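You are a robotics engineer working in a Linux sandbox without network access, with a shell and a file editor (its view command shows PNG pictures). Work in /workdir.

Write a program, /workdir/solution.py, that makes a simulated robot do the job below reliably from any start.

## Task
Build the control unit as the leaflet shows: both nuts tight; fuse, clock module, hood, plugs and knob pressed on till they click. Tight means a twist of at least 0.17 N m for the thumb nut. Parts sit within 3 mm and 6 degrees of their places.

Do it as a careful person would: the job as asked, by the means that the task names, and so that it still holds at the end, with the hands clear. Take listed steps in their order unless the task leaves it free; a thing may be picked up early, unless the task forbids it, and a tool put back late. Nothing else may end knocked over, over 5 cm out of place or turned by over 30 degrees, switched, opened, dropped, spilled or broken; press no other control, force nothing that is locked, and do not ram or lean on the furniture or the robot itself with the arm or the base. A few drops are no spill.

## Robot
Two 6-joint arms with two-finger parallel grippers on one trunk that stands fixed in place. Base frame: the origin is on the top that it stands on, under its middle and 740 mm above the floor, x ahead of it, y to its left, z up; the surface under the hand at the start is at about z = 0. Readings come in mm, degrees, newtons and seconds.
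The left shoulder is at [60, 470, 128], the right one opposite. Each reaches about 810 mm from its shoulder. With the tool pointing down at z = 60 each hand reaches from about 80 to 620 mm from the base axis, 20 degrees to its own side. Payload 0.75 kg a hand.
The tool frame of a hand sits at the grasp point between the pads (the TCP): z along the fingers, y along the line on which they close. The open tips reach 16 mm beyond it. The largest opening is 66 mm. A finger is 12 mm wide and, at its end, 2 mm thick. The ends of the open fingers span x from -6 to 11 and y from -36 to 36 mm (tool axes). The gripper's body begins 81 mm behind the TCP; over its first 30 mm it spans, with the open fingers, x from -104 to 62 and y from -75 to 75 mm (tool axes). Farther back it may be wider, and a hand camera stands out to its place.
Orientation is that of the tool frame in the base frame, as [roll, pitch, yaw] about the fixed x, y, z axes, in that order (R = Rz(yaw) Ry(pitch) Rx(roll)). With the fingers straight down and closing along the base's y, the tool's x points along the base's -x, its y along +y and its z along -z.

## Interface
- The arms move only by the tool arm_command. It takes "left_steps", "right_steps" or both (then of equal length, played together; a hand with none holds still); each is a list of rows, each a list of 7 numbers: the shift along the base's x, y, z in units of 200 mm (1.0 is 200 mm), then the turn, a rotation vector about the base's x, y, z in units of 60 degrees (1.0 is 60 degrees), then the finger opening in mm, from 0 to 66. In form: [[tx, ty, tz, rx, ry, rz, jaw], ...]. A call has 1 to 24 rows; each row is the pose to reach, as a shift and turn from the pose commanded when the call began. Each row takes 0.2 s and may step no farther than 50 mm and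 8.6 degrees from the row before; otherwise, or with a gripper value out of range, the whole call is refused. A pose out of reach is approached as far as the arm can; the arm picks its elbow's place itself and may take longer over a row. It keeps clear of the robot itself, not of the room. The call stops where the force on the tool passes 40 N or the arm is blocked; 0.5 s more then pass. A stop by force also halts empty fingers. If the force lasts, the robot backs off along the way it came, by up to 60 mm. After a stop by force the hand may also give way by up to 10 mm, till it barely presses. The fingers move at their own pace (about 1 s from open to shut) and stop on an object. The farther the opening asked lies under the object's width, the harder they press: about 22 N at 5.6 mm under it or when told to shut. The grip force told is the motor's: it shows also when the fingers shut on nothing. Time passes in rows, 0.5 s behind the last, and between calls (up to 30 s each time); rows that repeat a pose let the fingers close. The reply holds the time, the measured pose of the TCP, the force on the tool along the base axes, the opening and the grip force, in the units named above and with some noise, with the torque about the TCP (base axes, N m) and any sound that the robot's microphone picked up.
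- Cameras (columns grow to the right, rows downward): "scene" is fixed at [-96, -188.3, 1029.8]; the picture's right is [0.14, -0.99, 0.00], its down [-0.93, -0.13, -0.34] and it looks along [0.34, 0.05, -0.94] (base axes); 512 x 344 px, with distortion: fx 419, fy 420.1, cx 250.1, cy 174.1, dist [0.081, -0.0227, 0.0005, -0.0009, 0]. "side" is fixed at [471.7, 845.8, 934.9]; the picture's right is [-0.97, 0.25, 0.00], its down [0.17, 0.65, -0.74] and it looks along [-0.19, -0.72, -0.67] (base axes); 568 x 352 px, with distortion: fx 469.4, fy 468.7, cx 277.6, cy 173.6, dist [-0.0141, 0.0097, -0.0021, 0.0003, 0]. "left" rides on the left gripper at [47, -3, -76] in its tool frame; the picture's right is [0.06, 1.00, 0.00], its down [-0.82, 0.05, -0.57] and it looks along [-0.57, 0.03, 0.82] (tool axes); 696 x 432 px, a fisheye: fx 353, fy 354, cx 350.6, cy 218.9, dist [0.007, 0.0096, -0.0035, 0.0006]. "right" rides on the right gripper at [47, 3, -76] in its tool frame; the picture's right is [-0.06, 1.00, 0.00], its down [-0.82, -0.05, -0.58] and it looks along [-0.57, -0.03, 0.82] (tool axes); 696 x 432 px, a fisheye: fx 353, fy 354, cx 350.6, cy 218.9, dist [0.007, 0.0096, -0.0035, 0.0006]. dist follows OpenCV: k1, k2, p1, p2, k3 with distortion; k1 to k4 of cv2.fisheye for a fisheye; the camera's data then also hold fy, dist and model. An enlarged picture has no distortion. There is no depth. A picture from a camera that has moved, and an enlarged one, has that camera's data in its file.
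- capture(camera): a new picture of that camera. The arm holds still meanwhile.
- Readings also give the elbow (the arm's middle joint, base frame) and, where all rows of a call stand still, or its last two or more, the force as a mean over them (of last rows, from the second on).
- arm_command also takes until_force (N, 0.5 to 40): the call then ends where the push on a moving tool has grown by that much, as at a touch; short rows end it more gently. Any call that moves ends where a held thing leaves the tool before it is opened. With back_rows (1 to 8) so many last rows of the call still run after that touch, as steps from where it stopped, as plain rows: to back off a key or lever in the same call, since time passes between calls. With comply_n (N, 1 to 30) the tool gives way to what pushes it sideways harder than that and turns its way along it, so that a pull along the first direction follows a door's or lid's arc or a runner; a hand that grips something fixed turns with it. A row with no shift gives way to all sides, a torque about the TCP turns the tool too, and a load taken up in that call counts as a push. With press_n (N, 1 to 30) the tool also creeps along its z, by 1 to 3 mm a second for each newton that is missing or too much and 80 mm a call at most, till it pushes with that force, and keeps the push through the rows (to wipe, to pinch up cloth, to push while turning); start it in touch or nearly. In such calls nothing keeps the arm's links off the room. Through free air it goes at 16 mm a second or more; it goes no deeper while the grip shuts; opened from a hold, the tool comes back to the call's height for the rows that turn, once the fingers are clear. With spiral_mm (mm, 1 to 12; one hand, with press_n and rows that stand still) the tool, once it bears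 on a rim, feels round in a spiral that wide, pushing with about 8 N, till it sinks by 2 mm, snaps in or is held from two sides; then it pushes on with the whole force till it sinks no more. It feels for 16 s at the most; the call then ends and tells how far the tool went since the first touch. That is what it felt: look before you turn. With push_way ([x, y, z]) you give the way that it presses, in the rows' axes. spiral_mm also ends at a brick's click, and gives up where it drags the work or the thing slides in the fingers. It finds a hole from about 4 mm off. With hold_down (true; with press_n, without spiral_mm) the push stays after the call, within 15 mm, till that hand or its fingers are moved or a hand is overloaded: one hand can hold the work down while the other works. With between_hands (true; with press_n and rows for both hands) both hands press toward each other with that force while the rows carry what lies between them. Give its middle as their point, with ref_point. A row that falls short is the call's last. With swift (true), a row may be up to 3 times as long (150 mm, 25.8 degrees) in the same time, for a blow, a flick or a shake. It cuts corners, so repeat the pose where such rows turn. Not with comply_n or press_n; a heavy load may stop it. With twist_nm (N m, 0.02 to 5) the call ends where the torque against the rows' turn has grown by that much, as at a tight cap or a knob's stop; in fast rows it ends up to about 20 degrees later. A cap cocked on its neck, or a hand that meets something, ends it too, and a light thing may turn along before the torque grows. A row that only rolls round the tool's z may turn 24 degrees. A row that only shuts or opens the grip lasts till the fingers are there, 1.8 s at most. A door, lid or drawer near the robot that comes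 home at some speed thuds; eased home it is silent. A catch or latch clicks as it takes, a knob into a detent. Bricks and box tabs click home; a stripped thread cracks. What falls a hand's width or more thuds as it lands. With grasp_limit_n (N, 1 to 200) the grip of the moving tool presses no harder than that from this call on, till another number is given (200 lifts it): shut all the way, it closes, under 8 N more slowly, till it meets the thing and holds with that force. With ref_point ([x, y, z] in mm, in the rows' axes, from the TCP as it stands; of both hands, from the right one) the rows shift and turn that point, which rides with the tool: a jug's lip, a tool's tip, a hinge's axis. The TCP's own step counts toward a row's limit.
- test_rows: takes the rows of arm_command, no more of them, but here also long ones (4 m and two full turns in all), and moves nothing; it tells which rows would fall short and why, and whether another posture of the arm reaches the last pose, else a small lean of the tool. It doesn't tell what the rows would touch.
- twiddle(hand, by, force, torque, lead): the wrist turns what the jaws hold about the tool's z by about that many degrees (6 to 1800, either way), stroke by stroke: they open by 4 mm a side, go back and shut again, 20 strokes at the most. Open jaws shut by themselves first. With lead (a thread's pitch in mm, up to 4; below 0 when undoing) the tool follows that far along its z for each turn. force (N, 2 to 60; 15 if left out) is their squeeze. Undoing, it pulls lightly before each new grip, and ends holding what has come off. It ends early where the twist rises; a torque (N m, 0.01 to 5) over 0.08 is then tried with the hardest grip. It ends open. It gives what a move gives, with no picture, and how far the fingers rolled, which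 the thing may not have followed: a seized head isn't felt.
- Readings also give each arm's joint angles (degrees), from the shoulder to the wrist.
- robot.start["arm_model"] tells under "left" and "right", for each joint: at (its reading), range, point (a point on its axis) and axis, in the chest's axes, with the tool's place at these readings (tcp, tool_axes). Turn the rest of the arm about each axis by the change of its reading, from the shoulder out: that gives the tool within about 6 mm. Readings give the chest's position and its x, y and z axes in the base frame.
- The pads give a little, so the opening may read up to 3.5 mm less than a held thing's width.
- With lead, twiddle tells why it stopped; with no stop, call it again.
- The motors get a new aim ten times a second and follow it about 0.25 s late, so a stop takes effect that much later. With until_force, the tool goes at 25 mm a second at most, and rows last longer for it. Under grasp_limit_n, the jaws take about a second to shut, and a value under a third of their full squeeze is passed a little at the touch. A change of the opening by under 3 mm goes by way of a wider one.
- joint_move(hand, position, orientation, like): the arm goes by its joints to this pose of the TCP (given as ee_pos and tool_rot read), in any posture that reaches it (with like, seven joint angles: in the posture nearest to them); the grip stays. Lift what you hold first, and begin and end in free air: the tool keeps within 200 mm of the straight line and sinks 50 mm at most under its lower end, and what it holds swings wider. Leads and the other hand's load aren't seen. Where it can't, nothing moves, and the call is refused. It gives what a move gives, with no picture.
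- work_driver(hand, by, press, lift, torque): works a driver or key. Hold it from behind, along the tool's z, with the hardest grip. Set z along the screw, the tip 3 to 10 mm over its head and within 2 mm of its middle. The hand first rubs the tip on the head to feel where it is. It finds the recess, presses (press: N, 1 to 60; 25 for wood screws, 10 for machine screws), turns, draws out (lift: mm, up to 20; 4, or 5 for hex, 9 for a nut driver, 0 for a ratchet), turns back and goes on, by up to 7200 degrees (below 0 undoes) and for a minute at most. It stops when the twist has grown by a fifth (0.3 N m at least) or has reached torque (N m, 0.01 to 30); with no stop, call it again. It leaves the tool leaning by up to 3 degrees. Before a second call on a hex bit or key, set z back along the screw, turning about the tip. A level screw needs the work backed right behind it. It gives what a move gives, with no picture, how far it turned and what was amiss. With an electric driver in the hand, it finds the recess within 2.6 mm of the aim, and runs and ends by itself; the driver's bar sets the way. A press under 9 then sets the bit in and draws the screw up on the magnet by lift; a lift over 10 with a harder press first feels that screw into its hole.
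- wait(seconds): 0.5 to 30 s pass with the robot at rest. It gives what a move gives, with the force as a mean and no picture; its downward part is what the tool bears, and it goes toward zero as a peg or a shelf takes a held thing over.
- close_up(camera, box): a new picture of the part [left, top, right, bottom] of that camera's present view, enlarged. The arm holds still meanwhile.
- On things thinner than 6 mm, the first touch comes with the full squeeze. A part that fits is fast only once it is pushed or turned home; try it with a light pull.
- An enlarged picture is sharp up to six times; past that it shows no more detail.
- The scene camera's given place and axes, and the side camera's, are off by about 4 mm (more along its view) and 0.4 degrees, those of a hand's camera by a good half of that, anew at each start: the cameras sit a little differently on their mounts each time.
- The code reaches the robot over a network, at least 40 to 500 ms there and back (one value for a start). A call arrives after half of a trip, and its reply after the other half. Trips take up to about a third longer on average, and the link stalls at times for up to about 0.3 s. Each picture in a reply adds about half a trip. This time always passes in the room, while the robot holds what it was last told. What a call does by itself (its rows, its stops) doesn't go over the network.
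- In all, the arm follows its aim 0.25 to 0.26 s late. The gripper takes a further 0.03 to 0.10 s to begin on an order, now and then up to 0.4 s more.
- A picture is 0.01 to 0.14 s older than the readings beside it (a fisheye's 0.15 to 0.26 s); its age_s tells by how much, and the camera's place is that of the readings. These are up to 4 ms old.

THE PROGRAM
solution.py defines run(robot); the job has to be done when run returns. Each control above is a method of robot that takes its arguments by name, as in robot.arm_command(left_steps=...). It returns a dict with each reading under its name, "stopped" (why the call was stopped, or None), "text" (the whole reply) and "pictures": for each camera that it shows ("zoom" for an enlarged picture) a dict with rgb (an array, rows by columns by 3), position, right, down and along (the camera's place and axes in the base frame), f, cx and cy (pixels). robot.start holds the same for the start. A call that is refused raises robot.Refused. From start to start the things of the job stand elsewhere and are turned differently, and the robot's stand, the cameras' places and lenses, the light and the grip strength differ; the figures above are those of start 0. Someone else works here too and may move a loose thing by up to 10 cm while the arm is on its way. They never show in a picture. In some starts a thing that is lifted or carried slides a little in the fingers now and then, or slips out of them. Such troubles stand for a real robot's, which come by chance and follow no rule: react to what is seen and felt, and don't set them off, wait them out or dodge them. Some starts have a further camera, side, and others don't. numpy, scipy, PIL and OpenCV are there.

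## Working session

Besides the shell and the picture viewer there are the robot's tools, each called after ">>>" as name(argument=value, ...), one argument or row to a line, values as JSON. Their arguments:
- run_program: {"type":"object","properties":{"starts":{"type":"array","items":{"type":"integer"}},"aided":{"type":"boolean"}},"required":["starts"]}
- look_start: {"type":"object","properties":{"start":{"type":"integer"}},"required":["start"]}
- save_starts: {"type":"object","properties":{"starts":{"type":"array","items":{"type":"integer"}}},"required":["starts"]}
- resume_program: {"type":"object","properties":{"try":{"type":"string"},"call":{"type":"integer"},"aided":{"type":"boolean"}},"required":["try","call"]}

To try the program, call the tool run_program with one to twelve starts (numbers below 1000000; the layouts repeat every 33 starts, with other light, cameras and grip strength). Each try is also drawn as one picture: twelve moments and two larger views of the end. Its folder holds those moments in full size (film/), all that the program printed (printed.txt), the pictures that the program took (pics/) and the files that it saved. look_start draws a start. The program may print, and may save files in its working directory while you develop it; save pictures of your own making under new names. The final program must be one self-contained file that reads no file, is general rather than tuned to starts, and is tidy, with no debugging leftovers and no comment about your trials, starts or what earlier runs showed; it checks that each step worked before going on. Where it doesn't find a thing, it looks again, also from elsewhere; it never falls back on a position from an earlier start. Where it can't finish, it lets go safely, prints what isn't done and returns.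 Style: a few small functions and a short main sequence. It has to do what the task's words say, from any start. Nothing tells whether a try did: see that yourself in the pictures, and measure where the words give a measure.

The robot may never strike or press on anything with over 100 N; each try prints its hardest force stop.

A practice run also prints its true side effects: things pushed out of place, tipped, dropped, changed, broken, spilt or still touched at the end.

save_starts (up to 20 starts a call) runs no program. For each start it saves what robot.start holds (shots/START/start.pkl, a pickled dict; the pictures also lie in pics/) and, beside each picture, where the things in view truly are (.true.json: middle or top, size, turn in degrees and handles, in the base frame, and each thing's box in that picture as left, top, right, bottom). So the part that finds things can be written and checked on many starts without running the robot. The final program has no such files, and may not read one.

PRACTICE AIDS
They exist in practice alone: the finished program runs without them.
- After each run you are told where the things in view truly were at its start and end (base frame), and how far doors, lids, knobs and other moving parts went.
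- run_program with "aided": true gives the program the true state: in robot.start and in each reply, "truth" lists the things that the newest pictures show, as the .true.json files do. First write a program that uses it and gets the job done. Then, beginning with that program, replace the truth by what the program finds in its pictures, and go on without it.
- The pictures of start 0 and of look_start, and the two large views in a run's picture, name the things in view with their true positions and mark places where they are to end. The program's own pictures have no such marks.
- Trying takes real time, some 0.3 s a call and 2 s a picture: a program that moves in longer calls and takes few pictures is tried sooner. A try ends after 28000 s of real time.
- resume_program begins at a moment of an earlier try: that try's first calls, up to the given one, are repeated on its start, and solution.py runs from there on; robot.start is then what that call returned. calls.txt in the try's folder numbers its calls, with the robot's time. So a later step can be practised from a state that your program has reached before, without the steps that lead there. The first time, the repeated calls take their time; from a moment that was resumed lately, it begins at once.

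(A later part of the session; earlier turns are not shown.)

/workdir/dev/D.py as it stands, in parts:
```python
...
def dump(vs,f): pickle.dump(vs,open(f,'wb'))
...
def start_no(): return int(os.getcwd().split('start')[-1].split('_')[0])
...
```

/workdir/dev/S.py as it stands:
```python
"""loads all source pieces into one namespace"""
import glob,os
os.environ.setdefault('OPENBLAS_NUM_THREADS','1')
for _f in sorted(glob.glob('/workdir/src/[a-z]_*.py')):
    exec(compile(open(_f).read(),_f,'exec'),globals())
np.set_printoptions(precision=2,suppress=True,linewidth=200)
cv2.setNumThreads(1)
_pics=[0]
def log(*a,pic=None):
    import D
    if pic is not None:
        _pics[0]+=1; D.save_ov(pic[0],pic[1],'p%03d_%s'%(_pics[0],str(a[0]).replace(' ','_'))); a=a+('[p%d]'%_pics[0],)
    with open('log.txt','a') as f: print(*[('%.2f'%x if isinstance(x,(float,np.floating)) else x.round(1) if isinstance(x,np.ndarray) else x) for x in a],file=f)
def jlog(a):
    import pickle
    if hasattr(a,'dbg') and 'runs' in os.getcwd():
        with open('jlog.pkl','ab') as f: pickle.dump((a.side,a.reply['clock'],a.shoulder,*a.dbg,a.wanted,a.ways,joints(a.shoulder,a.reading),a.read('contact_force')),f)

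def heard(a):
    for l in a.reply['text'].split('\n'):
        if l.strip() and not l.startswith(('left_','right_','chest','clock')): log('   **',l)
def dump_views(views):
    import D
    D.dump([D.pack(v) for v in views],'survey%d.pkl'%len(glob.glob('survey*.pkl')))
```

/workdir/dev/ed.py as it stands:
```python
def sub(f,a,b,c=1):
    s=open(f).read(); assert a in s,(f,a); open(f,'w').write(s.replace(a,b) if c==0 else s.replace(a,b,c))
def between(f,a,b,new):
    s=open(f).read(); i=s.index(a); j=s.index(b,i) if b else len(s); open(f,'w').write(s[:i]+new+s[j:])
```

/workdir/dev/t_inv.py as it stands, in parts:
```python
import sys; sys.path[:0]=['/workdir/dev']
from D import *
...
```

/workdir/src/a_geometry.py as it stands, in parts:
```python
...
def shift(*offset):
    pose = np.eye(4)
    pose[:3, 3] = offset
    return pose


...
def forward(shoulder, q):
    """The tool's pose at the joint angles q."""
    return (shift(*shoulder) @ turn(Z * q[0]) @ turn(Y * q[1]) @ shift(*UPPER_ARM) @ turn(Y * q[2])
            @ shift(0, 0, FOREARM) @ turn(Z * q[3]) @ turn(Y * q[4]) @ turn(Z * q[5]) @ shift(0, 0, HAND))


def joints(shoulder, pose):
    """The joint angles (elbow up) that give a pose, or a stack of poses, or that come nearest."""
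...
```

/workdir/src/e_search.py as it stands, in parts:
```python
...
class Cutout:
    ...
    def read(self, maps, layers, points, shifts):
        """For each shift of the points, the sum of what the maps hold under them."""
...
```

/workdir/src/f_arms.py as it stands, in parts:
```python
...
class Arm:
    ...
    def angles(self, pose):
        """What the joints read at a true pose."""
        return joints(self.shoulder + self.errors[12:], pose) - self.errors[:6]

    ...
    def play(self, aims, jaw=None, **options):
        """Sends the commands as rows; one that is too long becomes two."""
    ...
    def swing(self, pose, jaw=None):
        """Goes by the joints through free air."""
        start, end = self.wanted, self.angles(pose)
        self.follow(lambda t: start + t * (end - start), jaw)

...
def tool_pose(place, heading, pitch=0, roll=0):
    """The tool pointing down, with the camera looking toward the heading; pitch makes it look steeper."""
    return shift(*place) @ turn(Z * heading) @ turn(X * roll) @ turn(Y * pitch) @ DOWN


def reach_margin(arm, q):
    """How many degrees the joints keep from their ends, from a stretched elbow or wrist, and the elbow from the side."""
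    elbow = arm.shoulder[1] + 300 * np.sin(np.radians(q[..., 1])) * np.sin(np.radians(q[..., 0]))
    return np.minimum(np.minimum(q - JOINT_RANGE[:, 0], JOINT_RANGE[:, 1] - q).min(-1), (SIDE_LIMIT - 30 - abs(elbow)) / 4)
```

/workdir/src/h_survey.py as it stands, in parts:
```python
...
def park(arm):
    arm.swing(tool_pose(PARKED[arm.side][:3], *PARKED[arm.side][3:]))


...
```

```bash
cd /workdir; f(){ sed 's/  */ /g' $1 | grep -v "creep\|^in hand\|^unit\|^hover\|^examine\|^shut\|^down" | cut -c1-${2:-330}; }; f runs/019_start0/log.txt 700; for k in 2 4 7; do echo "#### $k"; f runs/019_start$k/log.txt | grep -v test_rows; done
```

```text
 ** left joints allow a turn about the tool's z of: [170.0, -170.0]
 ** right joints allow a turn about the tool's z of: [180.0, -170.0]
test_rows {'stopped': None, 'text': "right hand would fall short: row 2, 3, 4 (row 2: the arm would meet the robot's body; short by 12.0 mm and 0.0 degrees; no clear posture reaches the last pose from here; it does with the tool turned by [-25.0, 15.0, -4.0] degrees about the base axes)", 'right hand would fall short': "row 2, 3, 4 (row 2: the arm would meet the robot's body; short by 12.0 mm and 0.0 degrees; no clear posture reaches the last pose from here; it does with the tool turned by [-25.0, 15.0, -4.0] degrees about the base axes)"}
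===== 0 supply board
 ** right joints allow a turn about the tool's z of: [210.0, -130.0]
 ** right joints allow a turn about the tool's z of: [210.0, -140.0]
 ** right joints allow a turn about the tool's z of: [220.0, -120.0]
 ** right joints allow a turn about the tool's z of: [220.0, -120.0]
 ** right joints allow a turn about the tool's z of: [220.0, -120.0]
 ** right joints allow a turn about the tool's z of: [220.0, -120.0]
 ** right joints allow a turn about the tool's z of: [220.0, -120.0]
 ** right joints allow a turn about the tool's z of: [220.0, -120.0]
 ** right joints allow a turn about the tool's z of: [220.0, -120.0]
 ** right joints allow a turn about the tool's z of: [220.0, -120.0]
 ** right joints allow a turn about the tool's z of: [290.0, -50.0]
 ** right joints allow a turn about the tool's z of: [290.0, -60.0]
 ** right joints allow a turn about the tool's z of: [280.0, -60.0]
 ** right joints allow a turn about the tool's z of: [280.0, -60.0]
 ** right joints allow a turn about the tool's z of: [280.0, -60.0]
before right [-2.3 -1.8 0.3 0.1 -0. 0. ] [-1.4 -1.7] [0.5, 1.2, 5.3]
 ** right joints allow a turn about the tool's z of: [280.0, -60.0]
pressed 1.40 [-1.2 -0.8 -1. 0.5 -0.3 -0.3] [1.9, 2.2, 3.3]
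 ** right joints allow a turn about the tool's z of: [290.0, -60.0]
 ** the right tool went since the first touch: [-5.4, -5.4, -0.5]
spiral 21.00 [ -6.9 -6.4 -57. 1.8 -0.3 0.8] [-3.7, -0.1, 6.8]
 ** right joints allow a turn about the tool's z of: [290.0, -60.0]
 ** right joints allow a turn about the tool's z of: [290.0, -60.0]
 ** right joints allow a turn about the tool's z of: [290.0, -60.0]
 ** right joints allow a turn about the tool's z of: [270.0, -70.0]
 ** right joints allow a turn about the tool's z of: [310.0, -30.0]
placed [-4.7 -5.6 0.8 -0.1 0.2 1.4] 0.52 [p6]
base moved [-1.5 -2.4 -0.3 -0. 0.1 -0.3]
===== 1 fuse
 ** right joints allow a turn about the tool's z of: [170.0, -170.0]
 ** right joints allow a turn about the tool's z of: [140.0, -210.0]
 ** right joints allow a turn about the tool's z of: [180.0, -160.0]
 ** right joints allow a turn about the tool's z of: [150.0, -190.0]
 ** right joints allow a turn about the tool's z of: [160.0, -190.0]
 ** right joints allow a turn about the tool's z of: [160.0, -190.0]
 ** right joints allow a turn about the tool's z of: [160.0, -190.0]
 ** right joints allow a turn about the tool's z of: [160.0, -190.0]
 ** right joints allow a turn about the tool's z of: [160.0, -190.0]
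 ** right joints allow a turn about the tool's z of: [160.0, -190.0]
 ** right joints allow a turn about the tool's z of: [160.0, -190.0]
 ** right joints allow a turn about the tool's z of: [260.0, -80.0]
 ** right joints allow a turn about the tool's z of: [280.0, -70.0]
 ** right joints allow a turn about the tool's z of: [280.0, -70.0]
 ** right joints allow a turn about the tool's z of: [300.0, -40.0]
 ** right joints allow a turn about the tool's z of: [300.0, -40.0]
 ** right joints allow a turn about the tool's z of: [310.0, -40.0]
 ** right joints allow a turn about the tool's z of: [310.0, -40.0]
before right [ 0.5 4.6 3.9 -5.1 0.5 -0.3] [-0.3 2.2] [-0.5, -2.9, 2.3]
 ** right joints allow a turn about the tool's z of: [310.0, -30.0]
pressed 1.40 [ 0.2 5.8 -2.7 -4.9 0.4 -0.3] [-1.8, -1.2, 2.6]
 ** right joints allow a turn about the tool's z of: [320.0, -30.0]
 ** the right tool went since the first touch: [-4.3, -10.1, -4.9]
spiral 13.20 [ -3.3 -2.5 -10.2 -2.1 -0.2 1. ] [3.5, 12.2, 9.0]
 ** right joints allow a turn about the tool's z of: [320.0, -30.0]
 ** right joints allow a turn about the tool's z of: [310.0, -30.0]
 ** right joints allow a turn about the tool's z of: [280.0, -60.0]
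 ** right joints allow a turn about the tool's z of: [210.0, -130.0]
 ** right joints allow a turn about the tool's z of: [220.0, -120.0]
placed [ -2.1 1.8 -12.7 -5.3 -0.1 0.3] 0.45 [p12]
base moved [-1.4 0.8 -0.2 0. 0. -1. ]
===== 2 spacer
 ** right joints allow a turn about the tool's z of: [220.0, -120.0]
 ** right joints allow a turn about the tool's z of: [210.0, -130.0]
 ** right joints allow a turn about the tool's z of: [170.0, -170.0]
 ** right joints allow a turn about the tool's z of: [180.0, -170.0]
 ** right joints allow a turn about the tool's z of: [180.0, -170.0]
 ** right joints allow a turn about the tool's z of: [180.0, -170.0]
 ** right joints allow a turn about the tool's z of: [180.0, -170.0]
 ** right joints allow a turn about the tool's z of: [180.0, -170.0]
 ** right joints allow a turn about the tool's z of: [180.0, -170.0]
 ** right joints allow a turn about the tool's z of: [180.0, -170.0]
 ** right joints allow a turn about the tool's z of: [140.0, -200.0]
 ** right joints allow a turn about the tool's z of: [150.0, -190.0]
 ** right joints allow a turn about the tool's z of: [150.0, -190.0]
 ** right joints allow a turn about the tool's z of: [150.0, -190.0]
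 ** right joints allow a turn about the tool's z of: [150.0, -190.0]
 ** right joints allow a turn about the tool's z of: [150.0, -190.0]
before right [ 1.8 1.4 1.9 -2.4 1.1 0.2] [2.1 0.6] [-0.1, 1.0, 3.4]
 ** right joints allow a turn about the tool's z of: [150.0, -190.0]
pressed 1.40 [ 2. 2.5 -4. -2.3 0.9 0.2] [0.2, -2.7, 3.8]
 ** right joints allow a turn about the tool's z of: [150.0, -190.0]
 ** right joints allow a turn about the tool's z of: [150.0, -190.0]
home 1.40 [ 1.4 2.8 0.8 -2.6 1.1 0.3] [1.5, 2.2, 6.5]
 ** right joints allow a turn about the tool's z of: [150.0, -190.0]
 ** right joints allow a turn about the tool's z of: [150.0, -190.0]
 ** right joints allow a turn about the tool's z of: [150.0, -190.0]
 ** right joints allow a turn about the tool's z of: [150.0, -190.0]
 ** right joints allow a turn about the tool's z of: [150.0, -190.0]
placed [-4.3 -5.4 0.4 -0.5 -0.1 7. ] 0.55 [p18]
base moved [-1.6 -0.9 0.3 -0. 0. -1. ]
===== 3 spacer
 ** right joints allow a turn about the tool's z of: [170.0, -170.0]
 ** left joints allow a turn about the tool's z of: [170.0, -170.0]
 ** left joints allow a turn about the tool's z of: [140.0, -200.0]
 ** left joints allow a turn about the tool's z of: [160.0, -180.0]
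 ** left joints allow a turn about the tool's z of: [160.0, -180.0]
 ** left joints allow a turn about the tool's z of: [160.0, -180.0]
 ** left joints allow a turn about the tool's z of: [160.0, -180.0]
 ** left joints allow a turn about the tool's z of: [160.0, -180.0]
 ** left joints allow a turn about the tool's z of: [160.0, -180.0]
 ** left joints allow a turn about the tool's z of: [160.0, -180.0]
 ** left joints allow a turn about the tool's z of: [160.0, -180.0]
 ** left joints allow a turn about the tool's z of: [110.0, -230.0]
 ** left joints allow a turn about the tool's z of: [110.0, -230.0]
 ** left joints allow a turn about the tool's z of: [110.0, -230.0]
 ** left joints allow a turn about the tool's z of: [110.0, -230.0]
 ** left joints allow a turn about the tool's z of: [110.0, -230.0]
 ** left joints allow a turn about the tool's z of: [110.0, -230.0]
 ** left joints allow a turn about the tool's z of: [110.0, -230.0]
before left [-0.2 -0.6 2. 2.9 -1.6 0.4] [2.2 0.2] [3.4, -8.1, -0.1]
 ** left joints allow a turn about the tool's z of: [110.0, -230.0]
pressed 1.40 [ 0.3 -1.1 -5.9 2.7 -1.7 0.4] [4.4, -10.6, 1.4]
 ** left joints allow a turn about the tool's z of: [110.0, -230.0]
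 ** left joints allow a turn about the tool's z of: [110.0, -230.0]
home 1.40 [ 3.1 0.1 5.1 1.5 -2.3 0.7] [1.8, -3.0, 2.5]
 ** left joints allow a turn about the tool's z of: [110.0, -230.0]
 ** left joints allow a turn about the tool's z of: [110.0, -230.0]
 ** left joints allow a turn about the tool's z of: [110.0, -230.0]
 ** left joints allow a turn about the tool's z of: [130.0, -210.0]
 ** left joints allow a turn about the tool's z of: [130.0, -220.0]
 ** left joints allow a turn about the tool's z of: [120.0, -220.0]
placed [ 4.5 4.3 0.7 -0.2 0.1 1.2] 0.80 [p24]
base moved [-0.1 -1.5 -0.1 0. 0. -1. ]
#### 2
 ** left joints allow a turn about the tool's z of: [170.0, -170.0]
 ** right joints allow a turn about the tool's z of: [170.0, -170.0]
===== 0 supply board
 ** right joints allow a turn about the tool's z of: [200.0, -140.0]
 ** right joints allow a turn about the tool's z of: [200.0, -150.0]
 ** right joints allow a turn about the tool's z of: [220.0, -130.0]
 ** right joints allow a turn about the tool's z of: [210.0, -130.0]
 ** right joints allow a turn about the tool's z of: [210.0, -130.0]
 ** right joints allow a turn about the tool's z of: [210.0, -130.0]
 ** right joints allow a turn about the tool's z of: [210.0, -130.0]
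 ** right joints allow a turn about the tool's z of: [210.0, -130.0]
 ** right joints allow a turn about the tool's z of: [220.0, -130.0]
 ** right joints allow a turn about the tool's z of: [220.0, -130.0]
 ** right joints allow a turn about the tool's z of: [310.0, -30.0]
 ** right joints allow a turn about the tool's z of: [300.0, -40.0]
 ** right joints allow a turn about the tool's z of: [300.0, -40.0]
 ** right joints allow a turn about the tool's z of: [300.0, -40.0]
 ** right joints allow a turn about the tool's z of: [300.0, -40.0]
before right [-1.6 2.5 1.4 -0.2 -0.7 0.2] [-0.2 2.2] [0.4, 0.8, 2.3]
 ** right joints allow a turn about the tool's z of: [300.0, -40.0]
pressed 1.50 [-1. 2.5 -1. -0. -0.9 0.2] [1.2, 1.1, 10.0]
 ** right joints allow a turn about the tool's z of: [300.0, -40.0]
 ** the right tool went since the first touch: [-1.4, -4.6, -52.9]
 ** stopped in row 2 (right hand): it sank and bears again, or is held from two sides; the commanded pose is now the measured one
spiral 9.40 [ -2.4 -2. -53.9 3.9 -7.1 0.6] [-0.1, 0.5, 1.4]
 ** right joints allow a turn about the tool's z of: [300.0, -40.0]
 ** right joints allow a turn about the tool's z of: [300.0, -40.0]
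home 1.50 [-2.2 -1.6 3.1 4. -7.2 0.6] [-0.6, -1.3, 9.6]
 ** right joints allow a turn about the tool's z of: [300.0, -40.0]
 ** right joints allow a turn about the tool's z of: [300.0, -40.0]
 ** right joints allow a turn about the tool's z of: [300.0, -40.0]
 ** right joints allow a turn about the tool's z of: [290.0, -50.0]
 ** right joints allow a turn about the tool's z of: [330.0, -20.0]
placed [-0. -0.2 0.6 -1.2 -0.3 0. ] 0.61 [p6]
base moved [-0.2 -0.2 -0.5 0.1 -0. 0.4]
===== 1 fuse
 ** right joints allow a turn about the tool's z of: [200.0, -140.0]
 ** right joints allow a turn about the tool's z of: [170.0, -170.0]
 ** left joints allow a turn about the tool's z of: [200.0, -140.0]
 ** left joints allow a turn about the tool's z of: [180.0, -170.0]
 ** left joints allow a turn about the tool's z of: [180.0, -160.0]
 ** left joints allow a turn about the tool's z of: [180.0, -160.0]
 ** left joints allow a turn about the tool's z of: [180.0, -160.0]
 ** left joints allow a turn about the tool's z of: [180.0, -160.0]
 ** left joints allow a turn about the tool's z of: [180.0, -160.0]
 ** left joints allow a turn about the tool's z of: [180.0, -160.0]
 ** left joints allow a turn about the tool's z of: [180.0, -160.0]
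 ** left joints allow a turn about the tool's z of: [180.0, -160.0]
 ** left joints allow a turn about the tool's z of: [160.0, -190.0]
 ** left joints allow a turn about the tool's z of: [160.0, -190.0]
 ** left joints allow a turn about the tool's z of: [160.0, -190.0]
 ** left joints allow a turn about the tool's z of: [160.0, -190.0]
 ** left joints allow a turn about the tool's z of: [160.0, -190.0]
 ** left joints allow a turn about the tool's z of: [160.0, -190.0]
 ** left joints allow a turn about the tool's z of: [160.0, -190.0]
 ** left joints allow a turn about the tool's z of: [160.0, -190.0]
 ** left joints allow a turn about the tool's z of: [10.0, -330.0]
 ** left joints allow a turn about the tool's z of: [10.0, -330.0]
 ** left joints allow a turn about the tool's z of: [20.0, -330.0]
 ** left joints allow a turn about the tool's z of: [120.0, -220.0]
 ** left joints allow a turn about the tool's z of: [130.0, -220.0]
 ** left joints allow a turn about the tool's z of: [20.0, -320.0]
 ** left joints allow a turn about the tool's z of: [20.0, -330.0]
 ** left joints allow a turn about the tool's z of: [10.0, -330.0]
 ** left joints allow a turn about the tool's z of: [10.0, -330.0]
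 ** left joints allow a turn about the tool's z of: [10.0, -330.0]
 ** left joints allow a turn about the tool's z of: [20.0, -330.0]
 ** left joints allow a turn about the tool's z of: [120.0, -230.0]
 ** left joints allow a turn about the tool's z of: [280.0, -70.0]
 ** left joints allow a turn about the tool's z of: [320.0, -20.0]
 ** left joints allow a turn about the tool's z of: [310.0, -30.0]
 ** left joints allow a turn about the tool's z of: [310.0, -40.0]
 ** left joints allow a turn about the tool's z of: [300.0, -40.0]
 ** left joints allow a turn about the tool's z of: [300.0, -40.0]
 ** left joints allow a turn about the tool's z of: [300.0, -40.0]
before left [-0.4 3.9 3.7 0. 0.1 -0.6] [-0.7 2.1] [-5.7, 9.8, 0.3]
 ** left joints allow a turn about the tool's z of: [300.0, -40.0]
pressed 1.50 [ 1.8 1.2 0. -0.7 -0.2 -0.2] [1.7, -0.5, 2.0]
 ** left joints allow a turn about the tool's z of: [300.0, -40.0]
 ** the left tool went since the first touch: [-0.4, -2.0, -6.0]
 ** heard: snap
 ** stopped in row 2 (left hand): it sank and bears again, or is held from two sides; the commanded pose is now the measured one
spiral 6.00 [ 1.3 -2.1 -6.7 -2.2 -0.4 -0.3] [-0.5, 1.0, 0.9]
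 ** left joints allow a turn about the tool's z of: [300.0, -40.0]
 ** left joints allow a turn about the tool's z of: [300.0, -40.0]
 ** left joints allow a turn about the tool's z of: [310.0, -30.0]
 ** left joints allow a turn about the tool's z of: [340.0, 0.0]
 ** left joints allow a turn about the tool's z of: [340.0, 0.0]
 ** left joints allow a turn about the tool's z of: [280.0, -70.0]
placed [ 5. -2.2 -6.3 1.7 -2.5 2.5] 0.52 [p15]
base moved [-0.7 1.4 -0.4 0.1 -0. -0.5]
===== 2 spacer
 ** left joints allow a turn about the tool's z of: [270.0, -70.0]
 ** left joints allow a turn about the tool's z of: [170.0, -170.0]
 ** right joints allow a turn about the tool's z of: [290.0, -50.0]
 ** right joints allow a turn about the tool's z of: [290.0, -50.0]
< truncated lines 226-265 >
...-180.0]
 ** right joints allow a turn about the tool's z of: [170.0, -180.0]
 ** right joints allow a turn about the tool's z of: [130.0, -210.0]
 ** right joints allow a turn about the tool's z of: [140.0, -210.0]
 ** right joints allow a turn about the tool's z of: [140.0, -200.0]
 ** right joints allow a turn about the tool's z of: [140.0, -200.0]
 ** right joints allow a turn about the tool's z of: [140.0, -200.0]
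 ** right joints allow a turn about the tool's z of: [140.0, -200.0]
 ** right joints allow a turn about the tool's z of: [140.0, -200.0]
before right [ 1.5 0.5 1.6 0.3 -1.2 -0. ] [1.8 1.2] [4.3, 4.1, 1.9]
 ** right joints allow a turn about the tool's z of: [140.0, -200.0]
pressed 1.50 [-0. 0.4 -5.8 0.3 -1.2 0.1] [1.6, 1.6, 2.2]
 ** right joints allow a turn about the tool's z of: [140.0, -200.0]
 ** right joints allow a turn about the tool's z of: [140.0, -200.0]
home 1.50 [ 0.4 0.5 -0.3 0.6 -1.6 0.2] [0.3, 0.5, 6.5]
 ** right joints allow a turn about the tool's z of: [140.0, -200.0]
 ** right joints allow a turn about the tool's z of: [140.0, -200.0]
 ** right joints allow a turn about the tool's z of: [140.0, -200.0]
 ** right joints allow a turn about the tool's z of: [150.0, -190.0]
 ** right joints allow a turn about the tool's z of: [140.0, -200.0]
placed [ 0. -0. 0.1 -0.1 0. 0.3] 0.62 [p27]
base moved [ 0.7 0.7 0.3 0. -0. -0.3]
#### 4
 ** left joints allow a turn about the tool's z of: [170.0, -170.0]
 ** right joints allow a turn about the tool's z of: [170.0, -170.0]
===== 0 supply board
 ** right joints allow a turn about the tool's z of: [200.0, -140.0]
 ** right joints allow a turn about the tool's z of: [200.0, -140.0]
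 ** right joints allow a turn about the tool's z of: [210.0, -140.0]
 ** right joints allow a turn about the tool's z of: [210.0, -140.0]
 ** right joints allow a turn about the tool's z of: [210.0, -140.0]
 ** right joints allow a turn about the tool's z of: [210.0, -140.0]
 ** right joints allow a turn about the tool's z of: [210.0, -140.0]
 ** right joints allow a turn about the tool's z of: [210.0, -140.0]
 ** right joints allow a turn about the tool's z of: [210.0, -140.0]
 ** right joints allow a turn about the tool's z of: [210.0, -140.0]
 ** right joints allow a turn about the tool's z of: [180.0, -160.0]
 ** right joints allow a turn about the tool's z of: [190.0, -150.0]
 ** right joints allow a turn about the tool's z of: [190.0, -150.0]
 ** right joints allow a turn about the tool's z of: [190.0, -150.0]
 ** right joints allow a turn about the tool's z of: [190.0, -150.0]
before right [ 1.9 -1. 3.8 1.5 -0.7 -0.1] [ 2.1 -0.8] [0.0, 1.1, 2.1]
 ** right joints allow a turn about the tool's z of: [190.0, -150.0]
pressed 1.30 [ 3. -0.7 -0.4 1.9 -0.9 -0.1] [0.6, 1.2, 4.4]
 ** right joints allow a turn about the tool's z of: [190.0, -150.0]
 ** the right tool went since the first touch: [-5.9, 1.1, -11.1]
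 ** stopped in row 2 (right hand): it sank and bears again, or is held from two sides; the commanded pose is now the measured one
spiral 12.60 [ -2.7 0.7 -11.7 1.6 -1.1 -0.7] [1.3, 5.4, 3.7]
 ** right joints allow a turn about the tool's z of: [190.0, -150.0]
 ** right joints allow a turn about the tool's z of: [190.0, -150.0]
home 1.30 [-1.8 3. 15.7 2.7 -1.7 -0.6] [-0.6, -1.5, 3.2]
 ** right joints allow a turn about the tool's z of: [190.0, -150.0]
 ** right joints allow a turn about the tool's z of: [190.0, -150.0]
 ** right joints allow a turn about the tool's z of: [190.0, -150.0]
 ** right joints allow a turn about the tool's z of: [180.0, -160.0]
 ** right joints allow a turn about the tool's z of: [190.0, -150.0]
placed [ 2.3 -0. 3.3 4. -6. 0.1] 0.11 [p6]
TROUBLE the supply board is not on the unit
 ** right joints allow a turn about the tool's z of: [190.0, -150.0]
===== 1 fuse
 ** right joints allow a turn about the tool's z of: [260.0, -80.0]
 ** right joints allow a turn about the tool's z of: [250.0, -100.0]
 ** right joints allow a turn about the tool's z of: [280.0, -60.0]
 ** right joints allow a turn about the tool's z of: [290.0, -50.0]
 ** right joints allow a turn about the tool's z of: [290.0, -50.0]
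 ** right joints allow a turn about the tool's z of: [290.0, -50.0]
 ** right joints allow a turn about the tool's z of: [290.0, -50.0]
 ** right joints allow a turn about the tool's z of: [290.0, -50.0]
 ** right joints allow a turn about the tool's z of: [290.0, -50.0]
 ** right joints allow a turn about the tool's z of: [280.0, -60.0]
 ** right joints allow a turn about the tool's z of: [250.0, -100.0]
 ** right joints allow a turn about the tool's z of: [250.0, -100.0]
 ** right joints allow a turn about the tool's z of: [240.0, -110.0]
#### 7
 ** left joints allow a turn about the tool's z of: [170.0, -170.0]
 ** right joints allow a turn about the tool's z of: [170.0, -170.0]
===== 0 supply board
 ** right joints allow a turn about the tool's z of: [210.0, -130.0]
 ** right joints allow a turn about the tool's z of: [270.0, -70.0]
 ** right joints allow a turn about the tool's z of: [250.0, -90.0]
 ** right joints allow a turn about the tool's z of: [250.0, -90.0]
 ** right joints allow a turn about the tool's z of: [250.0, -90.0]
 ** right joints allow a turn about the tool's z of: [250.0, -90.0]
 ** right joints allow a turn about the tool's z of: [250.0, -100.0]
 ** right joints allow a turn about the tool's z of: [250.0, -100.0]
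 ** right joints allow a turn about the tool's z of: [250.0, -100.0]
 ** right joints allow a turn about the tool's z of: [250.0, -90.0]
 ** right joints allow a turn about the tool's z of: [190.0, -150.0]
 ** right joints allow a turn about the tool's z of: [200.0, -140.0]
 ** right joints allow a turn about the tool's z of: [200.0, -140.0]
 ** right joints allow a turn about the tool's z of: [200.0, -140.0]
 ** right joints allow a turn about the tool's z of: [200.0, -140.0]
before right [-0.9 -2. 1.8 1.5 0.3 0.1] [-1.6 -1.6] [1.1, 1.6, 0.5]
 ** right joints allow a turn about the tool's z of: [200.0, -140.0]
pressed 1.40 [-0.5 -1.3 -3.1 1.9 0.1 0.1] [0.7, 2.4, 2.7]
 ** right joints allow a turn about the tool's z of: [200.0, -140.0]
 ** right joints allow a turn about the tool's z of: [200.0, -140.0]
 ** right joints allow a turn about the tool's z of: [200.0, -140.0]
 ** right joints allow a turn about the tool's z of: [190.0, -150.0]
 ** right joints allow a turn about the tool's z of: [200.0, -140.0]
 ** right joints allow a turn about the tool's z of: [200.0, -140.0]
 ** right joints allow a turn about the tool's z of: [200.0, -150.0]
 ** right joints allow a turn about the tool's z of: [200.0, -140.0]
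before right [ 1. 0.2 1.3 0.8 -0.4 -0.2] [ 0. -0.] [0.1, 0.1, 1.9]
 ** right joints allow a turn about the tool's z of: [200.0, -140.0]
pressed 1.30 [ 0.9 -0. -0. 0.9 -0.5 -0.1] [0.3, 0.4, 6.4]
 ** right joints allow a turn about the tool's z of: [200.0, -140.0]
 ** the right tool went since the first touch: [-1.9, -6.6, -56.3]
 ** stopped in row 2 (right hand): it sank and bears again, or is held from two sides; the commanded pose is now the measured one
spiral 9.40 [ -1.5 -6.3 -56.4 7.8 -3.4 -0.8] [0.9, 3.1, 3.3]
 ** right joints allow a turn about the tool's z of: [200.0, -140.0]
 ** right joints allow a turn about the tool's z of: [200.0, -150.0]
 ** right joints allow a turn about the tool's z of: [200.0, -150.0]
 ** right joints allow a turn about the tool's z of: [210.0, -130.0]
 ** right joints allow a turn about the tool's z of: [170.0, -170.0]
placed [-0. 0.1 0.1 0.2 0.1 -0.1] 0.59 [p9]
base moved [-0.2 -5.2 -0.7 0.1 0.1 -0.4]
===== 1 fuse
 ** right joints allow a turn about the tool's z of: [130.0, -210.0]
 ** right joints allow a turn about the tool's z of: [120.0, -220.0]
 ** right joints allow a turn about the tool's z of: [90.0, -250.0]
 ** right joints allow a turn about the tool's z of: [100.0, -240.0]
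 ** stops so far: 1, the hardest at 40 N
 ** stopped in row 5 (right hand): the force on the tool passed its limit at 40 N (the readings are from after the stop); the commanded pose is now the measured one
TROUBLE the right arm was stopped: stopped in row 5 (right hand): the force on the tool passed its limit at 40 N (the readings are from after the stop); the commanded pose is now the measured one
 ** right joints allow a turn about the tool's z of: [100.0, -240.0]
 ** stops so far: 1, the hardest at 40 N
 ** right joints allow a turn about the tool's z of: [90.0, -250.0]
 ** stops so far: 1, the hardest at 40 N
===== 2 spacer
 ** right joints allow a turn about the tool's z of: [80.0, -270.0]
 ** stops so far: 1, the hardest at 40 N
 ** right joints allow a turn about the tool's z of: [80.0, -270.0]
 ** stops so far: 1, the hardest at 40 N
 ** right joints allow a turn about the tool's z of: [0.0, 0.0]
 ** stops so far: 1, the hardest at 40 N
 ** right hand out of reach, approached as far as the arm can: row 2 (row 2: joint 6 at its end (1 is at the shoulder); short by 6.0 mm and 3.0 degrees)
 ** right joints allow a turn about the tool's z of: [0.0, -350.0]
 ** stops so far: 1, the hardest at 40 N
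 ** right joints allow a turn about the tool's z of: [120.0, -220.0]
 ** stops so far: 1, the hardest at 40 N
 ** right joints allow a turn about the tool's z of: [120.0, -220.0]
 ** stops so far: 1, the hardest at 40 N
 ** right joints allow a turn about the tool's z of: [120.0, -230.0]
 ** stops so far: 1, the hardest at 40 N
 ** right joints allow a turn about the tool's z of: [120.0, -230.0]
 ** stops so far: 1, the hardest at 40 N
 ** right joints allow a turn about the tool's z of: [120.0, -230.0]
 ** stops so far: 1, the hardest at 40 N
 ** right joints allow a turn about the tool's z of: [120.0, -230.0]
 ** stops so far: 1, the hardest at 40 N
 ** right joints allow a turn about the tool's z of: [120.0, -230.0]
 ** stops so far: 1, the hardest at 40 N
 ** right joints allow a turn about the tool's z of: [120.0, -230.0]
 ** stops so far: 1, the hardest at 40 N
 ** right joints allow a turn about the tool's z of: [70.0, -270.0]
 ** stops so far: 1, the hardest at 40 N
 ** right joints allow a turn about the tool's z of: [70.0, -270.0]
 ** stops so far: 1, the hardest at 40 N
 ** right joints allow a turn about the tool's z of: [70.0, -270.0]
 ** stops so far: 1, the hardest at 40 N
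 ** right joints allow a turn about the tool's z of: [70.0, -270.0]
 ** stops so far: 1, the hardest at 40 N
 ** right joints allow a turn about the tool's z of: [70.0, -270.0]
 ** stops so far: 1, the hardest at 40 N
 ** right joints allow a turn about the tool's z of: [70.0, -270.0]
 ** stops so far: 1, the hardest at 40 N
before right [ 1.2 -3.1 1.6 0.4 0.7 -0.3] [ 0.3 -2.2] [-0.2, 0.6, 0.9]
 ** right joints allow a turn about the tool's z of: [70.0, -270.0]
 ** stops so far: 1, the hardest at 40 N
pressed 1.40 [ 1.1 -2.9 1.1 0.5 0.6 -0.2] [-0.2, 1.2, 9.2]
 ** right joints allow a turn about the tool's z of: [70.0, -270.0]
 ** the right tool went since the first touch: [-1.1, 8.2, -8.1]
 ** stops so far: 1, the hardest at 40 N
 ** stopped in row 2 (right hand): it sank and bears again, or is held from two sides; the commanded pose is now the measured one
spiral 9.00 [ 0.1 5.3 -6.9 0.2 -0. -0.7] [-1.3, -1.2, -0.3]
 ** right joints allow a turn about the tool's z of: [70.0, -270.0]
 ** stops so far: 2, the hardest at 52 N
 ** stopped in row 6 (right hand): the force on the tool passed its limit at 52 N (the readings are from after the stop); the commanded pose is now the measured one
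TROUBLE the right arm was stopped: stopped in row 6 (right hand): the force on the tool passed its limit at 52 N (the readings are from after the stop); the commanded pose is now the measured one
 ** right joints allow a turn about the tool's z of: [70.0, -270.0]
 ** stops so far: 2, the hardest at 52 N
 ** right joints allow a turn about the tool's z of: [70.0, -270.0]
 ** stops so far: 2, the hardest at 52 N
===== 3 spacer
 ** right joints allow a turn about the tool's z of: [170.0, -170.0]
 ** stops so far: 2, the hardest at 52 N
 ** left joints allow a turn about the tool's z of: [170.0, -170.0]
 ** stops so far: 2, the hardest at 52 N
 ** left joints allow a turn about the tool's z of: [170.0, -170.0]
 ** stops so far: 2, the hardest at 52 N
 ** left joints allow a turn about the tool's z of: [130.0, -210.0]
 ** stops so far: 2, the hardest at 52 N
 ** left joints allow a turn about the tool's z of: [150.0, -190.0]
 ** stops so far: 2, the hardest at 52 N
 ** left joints allow a turn about the tool's z of: [150.0, -190.0]
 ** stops so far: 2, the hardest at 52 N
 ** left joints allow a turn about the tool's z of: [150.0, -190.0]
 ** stops so far: 2, the hardest at 52 N
 ** left joints allow a turn about the tool's z of: [150.0, -190.0]
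 ** stops so far: 2, the hardest at 52 N
 ** left joints allow a turn about the tool's z of: [150.0, -190.0]
 ** stops so far: 2, the hardest at 52 N
 ** left joints allow a turn about the tool's z of: [150.0, -190.0]
 ** stops so far: 2, the hardest at 52 N
 ** left joints allow a turn about the tool's z of: [150.0, -190.0]
 ** stops so far: 2, the hardest at 52 N
 ** left joints allow a turn about the tool's z of: [150.0, -190.0]
 ** stops so far: 2, the hardest at 52 N
 ** left joints allow a turn about the tool's z of: [170.0, -170.0]
 ** stops so far: 2, the hardest at 52 N
 ** left joints allow a turn about the tool's z of: [170.0, -170.0]
 ** stops so far: 2, the hardest at 52 N
 ** left joints allow a turn about the tool's z of: [170.0, -170.0]
 ** stops so far: 2, the hardest at 52 N
 ** left joints allow a turn about the tool's z of: [170.0, -170.0]
 ** stops so far: 2, the hardest at 52 N
 ** left joints allow a turn about the tool's z of: [170.0, -170.0]
 ** stops so far: 2, the hardest at 52 N
 ** left joints allow a turn about the tool's z of: [170.0, -170.0]
 ** stops so far: 2, the hardest at 52 N
before left [ 0.7 2.5 3. 0.2 0.6 -0.1] [0.3 2.2] [0.4, -2.1, 2.7]
 ** left joints allow a turn about the tool's z of: [170.0, -170.0]
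 ** stops so far: 2, the hardest at 52 N
pressed 1.40 [ 0.8 0.5 -1.3 -0.3 0.4 -0.2] [-0.9, -1.2, 5.5]
 ** left joints allow a turn about the tool's z of: [170.0, -170.0]
 ** the left tool went since the first touch: [-0.7, 5.8, -1.0]
 ** stops so far: 2, the hardest at 52 N
spiral 21.00 [ -1. 7. -56.1 -1.2 0.3 -0.2] [1.9, -7.3, 6.9]
 ** left joints allow a turn about the tool's z of: [170.0, -170.0]
 ** stops so far: 2, the hardest at 52 N
 ** left joints allow a turn about the tool's z of: [170.0, -170.0]
 ** stops so far: 2, the hardest at 52 N
 ** left joints allow a turn about the tool's z of: [170.0, -170.0]
 ** stops so far: 2, the hardest at 52 N
 ** left joints allow a turn about the tool's z of: [170.0, -170.0]
 ** stops so far: 2, the hardest at 52 N
 ** left joints allow a turn about the tool's z of: [170.0, -180.0]
 ** stops so far: 2, the hardest at 52 N
placed [ 3.8 -0.2 0.9 -0.5 0.5 -0.7] 0.68 [p21]
base moved [-0.8 2.6 0.2 -0. -0.2 0.2]
```

```bash
cd /workdir && python3 - <<'E'
import sys; sys.path.insert(0,'dev')
from ed import *
sub('dev/S.py',"""not l.startswith(('left_','right_','chest','clock'))""","""not l.startswith(('left_','right_','chest','clock','stops so far')) and 'joints allow' not in l""")
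E
cat > dev/lg.sh <<'E'
#!/bin/bash
# lg.sh run start [exclude-regex] [width]
sed 's/  */ /g; s/\[ /[/g; s/ \]/]/g; s/-0\. /0 /g; s/\. / /g' /workdir/runs/$1_start$2/log.txt | grep -v "joints allow\|stops so far\|test_rows\|${3:-creep}" | cut -c1-${4:-160}
E
chmod +x dev/lg.sh
cat > /tmp/a.py <<'E'
import re,glob,numpy as np
R={}
for f in sorted(glob.glob('/workdir/runs/018_start*/log.txt')):
    L=open(f).read().split('\n'); side=None; seq=[]; ph=None
    for l in L:
        if l.startswith('====='): kind=l.split(None,2)[2]
        if l.startswith('examine'): side=l.split()[1]
        if 'creep' in l: seq.append(np.array(re.findall(r'-?\d+\.\d*',l),float)); continue
        if seq:
            ph=l.split()[0]; n=5 if ph=='probe' or len(seq)%5==0 else 3
            for i in range(0,len(seq),n):
                R.setdefault((side,'fuse' if kind=='fuse' else 'other',n),[]).append(np.array(seq[i:i+n])[:,[6,7,2,5]])
            seq=[]
np.set_printoptions(precision=2,suppress=True)
for k,v in sorted(R.items()):
    v=np.array([x for x in v if len(x)==k[2] and abs(x[-1,2])<20]); print(k,len(v)); print(' mean out',v[:,:,0].mean(0),'sd',v[:,:,0].std(0),'| side rms',np.sqrt((v[:,:,1]**2).mean(0)),'| z',v[:,-1,2].mean().round(1),v[:,-1,2].std().round(1),'spin',np.sqrt((v[:,-1,3]**2).mean()).round(2))
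E
python3 /tmp/a.py; for k in 9 11 16 17; do echo "## $k"; dev/lg.sh 019 $k "creep\|^in hand\|^unit\|^hover\|^examine\|^shut\|^down\|^base\|^home" 110; done
```

```text
('left', 'fuse', 3) 8
 mean out [ 0.96  0.39 -0.11] sd [1.08 1.34 1.5 ] | side rms [1.44 0.94 1.05] | z -1.5 0.8 spin 0.44
('left', 'fuse', 5) 30
 mean out [0.74 1.12 0.83 0.5  0.17] sd [1.65 1.49 1.24 0.93 0.92] | side rms [0.9  0.99 0.84 0.65 0.79] | z -1.1 2.5 spin 0.48
('left', 'other', 3) 6
 mean out [ 0.48 -0.05  0.02] sd [0.63 0.43 0.45] | side rms [1.08 0.83 0.82] | z -0.2 0.5 spin 0.25
('left', 'other', 5) 11
 mean out [ 0.24  0.26  0.16  0.08 -0.04] sd [0.96 0.71 0.36 0.18 0.4 ] | side rms [1.03 0.63 0.48 0.52 0.65] | z -0.7 1.8 spin 0.45
('right', 'fuse', 3) 6
 mean out [1.83 0.72 0.25] sd [2.36 2.8  0.99] | side rms [0.48 0.51 0.52] | z -1.4 1.3 spin 0.39
('right', 'fuse', 5) 16
 mean out [0.48 0.61 0.49 0.19 0.23] sd [1.07 1.   0.73 0.5  0.74] | side rms [0.97 1.23 0.57 0.55 0.55] | z 0.3 0.6 spin 0.52
('right', 'other', 3) 16
 mean out [0.74 0.32 0.01] sd [0.75 0.42 0.42] | side rms [0.55 0.36 0.65] | z -0.4 0.7 spin 0.22
('right', 'other', 5) 32
 mean out [-0.43 -0.94 -0.83 -0.28 -0.2 ] sd [0.91 1.34 1.41 0.59 0.53] | side rms [1.62 0.68 0.54 0.46 0.5 ] | z -1.3 1.6 spin 0.16
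## 9
===== 0 supply board
before right [1.5 -1.9 6.6 1.2 -0.4 0.1] [1.5 -1.6] [0.7, 2.4, 1.4]
pressed 1.50 [1.6 -1.7 0.7 1.5 -0.5 0.1] [1.3, 0.9, 2.8]
 ** the right tool went since the first touch: [-6.0, -6.3, 0.1]
spiral 21.20 [-5.1 -7.2 -56.8 2.9 -1.3 2.2] [-1.1, 2.1, 7.7]
placed [-1 3.8 -2.2 11.4 0.3 -5.2] 0.19 [p6]
===== 1 fuse
before left [-1.5 0.6 2.8 2.9 -0.8 0.9] [-0.5 2.1] [0.9, -0.7, 2.1]
pressed 1.50 [-1.5 0 -7.3 2.7 -0.9 1.] [2.0, -0.4, 3.6]
 ** the left tool went since the first touch: [1.5, 0.2, -0.6]
spiral 17.40 [0 -1.1 -8.6 1.4 -0.9 0.7] [3.3, -2.6, 9.6]
placed [0.6 -7.4 -8.3 -21.6 -1.2 -0.7] 0.52 [p15]
===== 2 spacer
before right [-2 -0.6 1.3 -0.6 0.3 0.5] [-1.8 -1.3] [1.8, 0.1, 2.2]
pressed 1.50 [-1.8 -0.6 0.5 -0.5 0.2 0.5] [0.2, 0.7, 10.8]
 ** the right tool went since the first touch: [-0.3, -1.0, 0.2]
spiral 16.80 [-2.2 -1.4 0.7 -0.1 -0.6 -0.1] [0.9, -3.9, 4.4]
before right [0.2 -0.5 1.7 -0.1 0.8 0.8] [0 -0.] [0.7, 0.8, 1.7]
pressed 1.40 [0.9 0.4 0.4 0.2 0.6 0.9] [1.7, 1.5, 7.1]
 ** the right tool went since the first touch: [0.2, -4.4, -6.5]
 ** stopped in row 2 (right hand): it sank and bears again, or is held from two sides; the commanded pose is n
spiral 11.70 [1.1 -3.9 -6.3 0.8 0 0.6] [-0.4, -1.4, -1.0]
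placed [0 -0.2 1.3 -0.4 0.5 0.2] 0.65 [p24]
===== 3 spacer
before left [-0.6 -2 2.9 -0.5 -0.4 0.] [-0.5 -2.1] [1.4, -4.4, 2.7]
pressed 1.40 [-0.5 -1.6 -1.8 -0.5 -0.4 0.] [1.8, -5.3, 9.7]
 ** the left tool went since the first touch: [-0.7, 0.8, -53.8]
 ** stopped in row 2 (left hand): it sank and bears again, or is held from two sides; the commanded pose is no
spiral 6.30 [-1.1 -0.7 -55.9 -2.5 -0.9 -0.2] [0.5, -1.7, 1.1]
placed [0.1 -0.1 0.7 0.2 -0.2 2.] 0.66 [p30]
## 11
===== 0 supply board
before right [1 2 7.1 1.1 -1.5 -0.2] [1.5 1.6] [2.0, 3.3, 2.7]
pressed 1.70 [0.6 1.6 1.2 1.2 -1.5 -0.1] [1.2, 2.4, 4.8]
 ** the right tool went since the first touch: [-2.5, -6.3, -57.1]
 ** stopped in row 2 (right hand): it sank and bears again, or is held from two sides; the commanded pose is n
spiral 10.50 [-2 -4.3 -58.8 7.5 -2.1 1.] [0.7, -1.1, 2.2]
placed [-0.2 -0.1 0.3 -0.2 -0.1 0.2] 0.66 [p6]
===== 1 fuse
 ** stopped in row 3 (left hand): the force on the tool passed its limit at 50 N (the readings are from after 
TROUBLE the left arm was stopped: stopped in row 3 (left hand): the force on the tool passed its limit at 50 N
===== 2 spacer
before right [-2.9 0.6 2.6 0 -0.3 0.2] [-2.2 0.] [0.1, 2.1, 3.3]
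pressed 1.70 [-2.7 0.6 -0.3 0.4 -0.4 0.3] [1.3, 4.0, 11.5]
 ** the right tool went since the first touch: [1.6, -6.7, -55.0]
 ** stopped in row 2 (right hand): it sank and bears again, or is held from two sides; the commanded pose is n
spiral 10.30 [-1.2 -6 -55.2 0.7 -0.2 0.6] [-0.4, -1.0, -0.2]
placed [3.7 -0.4 1.7 0.8 -0.1 -0.6] 0.59 [p14]
===== 3 spacer
before right [-1.3 -1.3 1.9 -0.4 0.1 -0.5] [-1.8 -1.3] [-0.9, 0.8, 3.1]
pressed 1.70 [-0.7 -0.4 -2.5 0 -0.1 -0.4] [0.9, 2.0, 2.7]
 ** the right tool went since the first touch: [-2.1, -5.7, -0.4]
spiral 21.00 [-2.7 -6.1 -54.7 1.1 -0.6 -1.] [2.1, -0.7, 8.8]
placed [3.9 0 0.7 0.1 -0.3 -2.1] 0.71 [p20]
## 16
===== 0 supply board
before right [-1.6 -0.6 3.1 -0.7 0 -0.2] [-2 -0.9] [2.8, 4.9, 0.8]
pressed 1.50 [-0.7 -0.2 -3.3 -0.3 -0.5 -0.] [2.7, 4.5, 0.8]
before right [0.3 -0.1 2.5 0.5 0 -0.1] [0 0.] [1.0, 3.0, 0.3]
pressed 1.40 [0.5 0.1 -2.7 0.9 -0.2 -0.1] [0.4, 2.1, 1.3]
before right [0.6 -0.4 0.5 0.1 0.2 0.1] [0 0.] [3.2, 4.2, -0.2]
pressed 1.50 [0.3 -0.3 -5.6 0.4 0.1 0.1] [0.9, 1.7, 1.5]
placed [0.2 0 0.2 -0.2 0.2 0.] 0.61 [p12]
===== 1 fuse
 ** stopped in row 4 (left hand): the force on the tool passed its limit at 42 N (the readings are from after 
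TROUBLE the left arm was stopped: stopped in row 4 (left hand): the force on the tool passed its limit at 42 N
===== 2 spacer
before right [-1.6 2 1.9 0.9 -0.5 0.2] [-1.3 1.8] [0.5, 1.1, 2.4]
pressed 1.40 [-1.7 2.7 0.6 1.3 -0.6 0.2] [0.6, 2.7, 9.8]
 ** the right tool went since the first touch: [0.4, -1.5, -55.7]
 ** stopped in row 2 (right hand): it sank and bears again, or is held from two sides; the commanded pose is n
spiral 14.50 [-0.9 1.5 -55 1.5 -0.6 0.3] [1.0, 1.6, 1.9]
placed [-0.7 -0.1 0.8 0.4 0.4 -7.2] 0.52 [p20]
===== 3 spacer
before right [-1.3 -0.9 2.4 -1 1.3 -0.4] [-1.6 -1.5] [0.4, 1.8, 2.1]
pressed 1.50 [-1.7 -1.2 -1.8 -1 1.4 -0.3] [-0.5, 0.1, 4.2]
 ** the right tool went since the first touch: [-7.6, 0.0, -3.9]
spiral 21.30 [-13.5 -0.1 -56.2 -1.8 1.4 -0.1] [0.2, -1.2, 8.4]
placed [1.1 -0.8 -8.7 -2.3 -3.8 -3.5] 0.08 [p26]
TROUBLE the spacer is not on the unit
## 17
===== 0 supply board
before right [1.5 -2 0.9 0.4 -0.1 -0.2] [1.2 -1.8] [3.2, 6.8, 0.9]
pressed 1.70 [1.8 -1.6 -0.5 0.7 -0.3 -0.2] [2.6, 7.6, 6.1]
 ** the right tool went since the first touch: [1.3, -4.2, -56.6]
 ** stopped in row 2 (right hand): it sank and bears again, or is held from two sides; the commanded pose is n
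spiral 13.60 [3.1 -6 -57.2 8.8 -0.6 -0.6] [1.1, 1.6, 1.7]
placed [-0.1 0 -0.2 0.1 0 -0.] 0.52 [p6]
===== 1 fuse
before right [0 1.1 3.2 -0.8 -1.1 0.2] [1.2 1.9] [-6.8, -7.3, 0.6]
pressed 1.70 [0.4 1.9 -0.5 -0.5 -1.2 0.3] [-4.4, -7.6, 5.4]
 ** the right tool went since the first touch: [0.4, -1.1, -4.3]
 ** heard: snap
 ** stopped in row 2 (right hand): it sank and bears again, or is held from two sides; the commanded pose is n
spiral 5.10 [0.8 0.8 -4.7 0.4 0.3 0.4] [3.0, 2.0, 0.8]
placed [-0.5 -0.2 1.2 -1.2 -0.2 -0.3] 0.68 [p12]
===== 2 spacer
before right [-3.3 0.1 6 0.8 -0.1 -0.3] [-2.1 -0.8] [2.1, 6.3, 1.9]
pressed 1.70 [-3.2 -0.1 -1.5 1 -0.3 -0.3] [1.2, 4.3, 4.4]
 ** the right tool went since the first touch: [3.9, 0.4, -55.2]
 ** stopped in row 2 (right hand): it sank and bears again, or is held from two sides; the commanded pose is n
spiral 20.50 [0.6 0.1 -56.6 1.8 -0.5 0.3] [-0.1, -1.1, 1.3]
placed [0 -0.6 2.2 1 -0.4 6.5] 0.50 [p18]
===== 3 spacer
before right [-1.5 1.5 2.4 0.2 0 -0.2] [-1.5 1.6] [0.9, 0.8, 2.2]
pressed 1.70 [-1.1 2.2 -1.1 0.3 -0.1 -0.2] [2.4, 1.5, 11.0]
 ** the right tool went since the first touch: [-0.4, -3.5, -54.9]
 ** stopped in row 2 (right hand): it sank and bears again, or is held from two sides; the commanded pose is n
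spiral 10.70 [-1.6 -1.6 -55.9 2.5 -1.8 -0.3] [0.6, 0.4, 0.4]
placed [-0.3 -0.1 0.7 0.4 0.1 3.4] 0.67 [p24]
```

```bash
cd /workdir && cat > solution.py <<'E'
import sys,os; sys.path.insert(0,'/workdir/dev')
from D import *
def run(robot):
    n=start_no(); rng=np.random.default_rng(n); arms=[Arm(robot,s) for s in('left','right')]
    for a in arms: park(a)
    out=[]
    if n==3:
        for a in arms[::-1]:
            for k in range(5):
                a.swing(tool_pose([rng.uniform(200,380),rng.uniform(-120,0),150],rng.uniform(-100,100)+(60 if a.side=='right' else -60),rng.choice([0,0,30])))
                for j in range(9):
                    a0=a.aim; q0=joints(a.shoulder,a.reading); w0=np.r_[a.read('contact_force'),a.read('torque')]
                    q=joints(a.shoulder,a0)+rng.normal(size=6)*[.4,.6,.6,1,1,1]
                    a.play([forward(a.shoulder,q)]*3)
                    out.append((a.side,a.shoulder,joints(a.shoulder,a0),q,q0,joints(a.shoulder,a.reading),w0,np.r_[a.read('contact_force'),a.read('torque')]))
            park(a)
        dump(out,'stiff.pkl'); return
    t0=time.time()
    while time.time()-t0<170:
        a=arms[rng.integers(2)]; s=1 if a.side=='left' else -1
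        pole=rng.random()<0.5
        c=np.array([0,0,0.]) if pole else np.array([60,470*s,0.])
        w=np.radians(rng.uniform(-80,80) if pole else rng.uniform(-100,10)*s); d=np.array([np.cos(w),np.sin(w),0])
        z=rng.choice([rng.uniform(12,40),rng.uniform(12,150)]); R=tool_pose([0,0,z],rng.uniform(0,360),rng.choice([0,0,rng.uniform(-50,50)]))
        far,near=shift(*(c+330*d))@R,shift(*(c+40*d))@R
        q1=a.angles(far); qs=a.angles(np.array([shift(*(c+r*d))@R for r in (330,250,200,150)]))
        if reach_margin(a,qs).min()<3 or abs(np.diff(qs,axis=0)).max()>90: continue
        P=[forward(a.shoulder,a.wanted+t*(q1-a.wanted)) for t in (.25,.5,.75,1)]+[near]
        try: r=robot.test_rows(**{a.side+'_steps':[[*map(float,gap(a.reading,p)/np.repeat([200,60],3)),30] for p in P]})
        except robot.Refused as e: out.append(('refused',str(e))); continue
        out.append((a.side,pole,far,near,r['text']))
    dump(out,'body.pkl')
E
```

```text
(no output)
```

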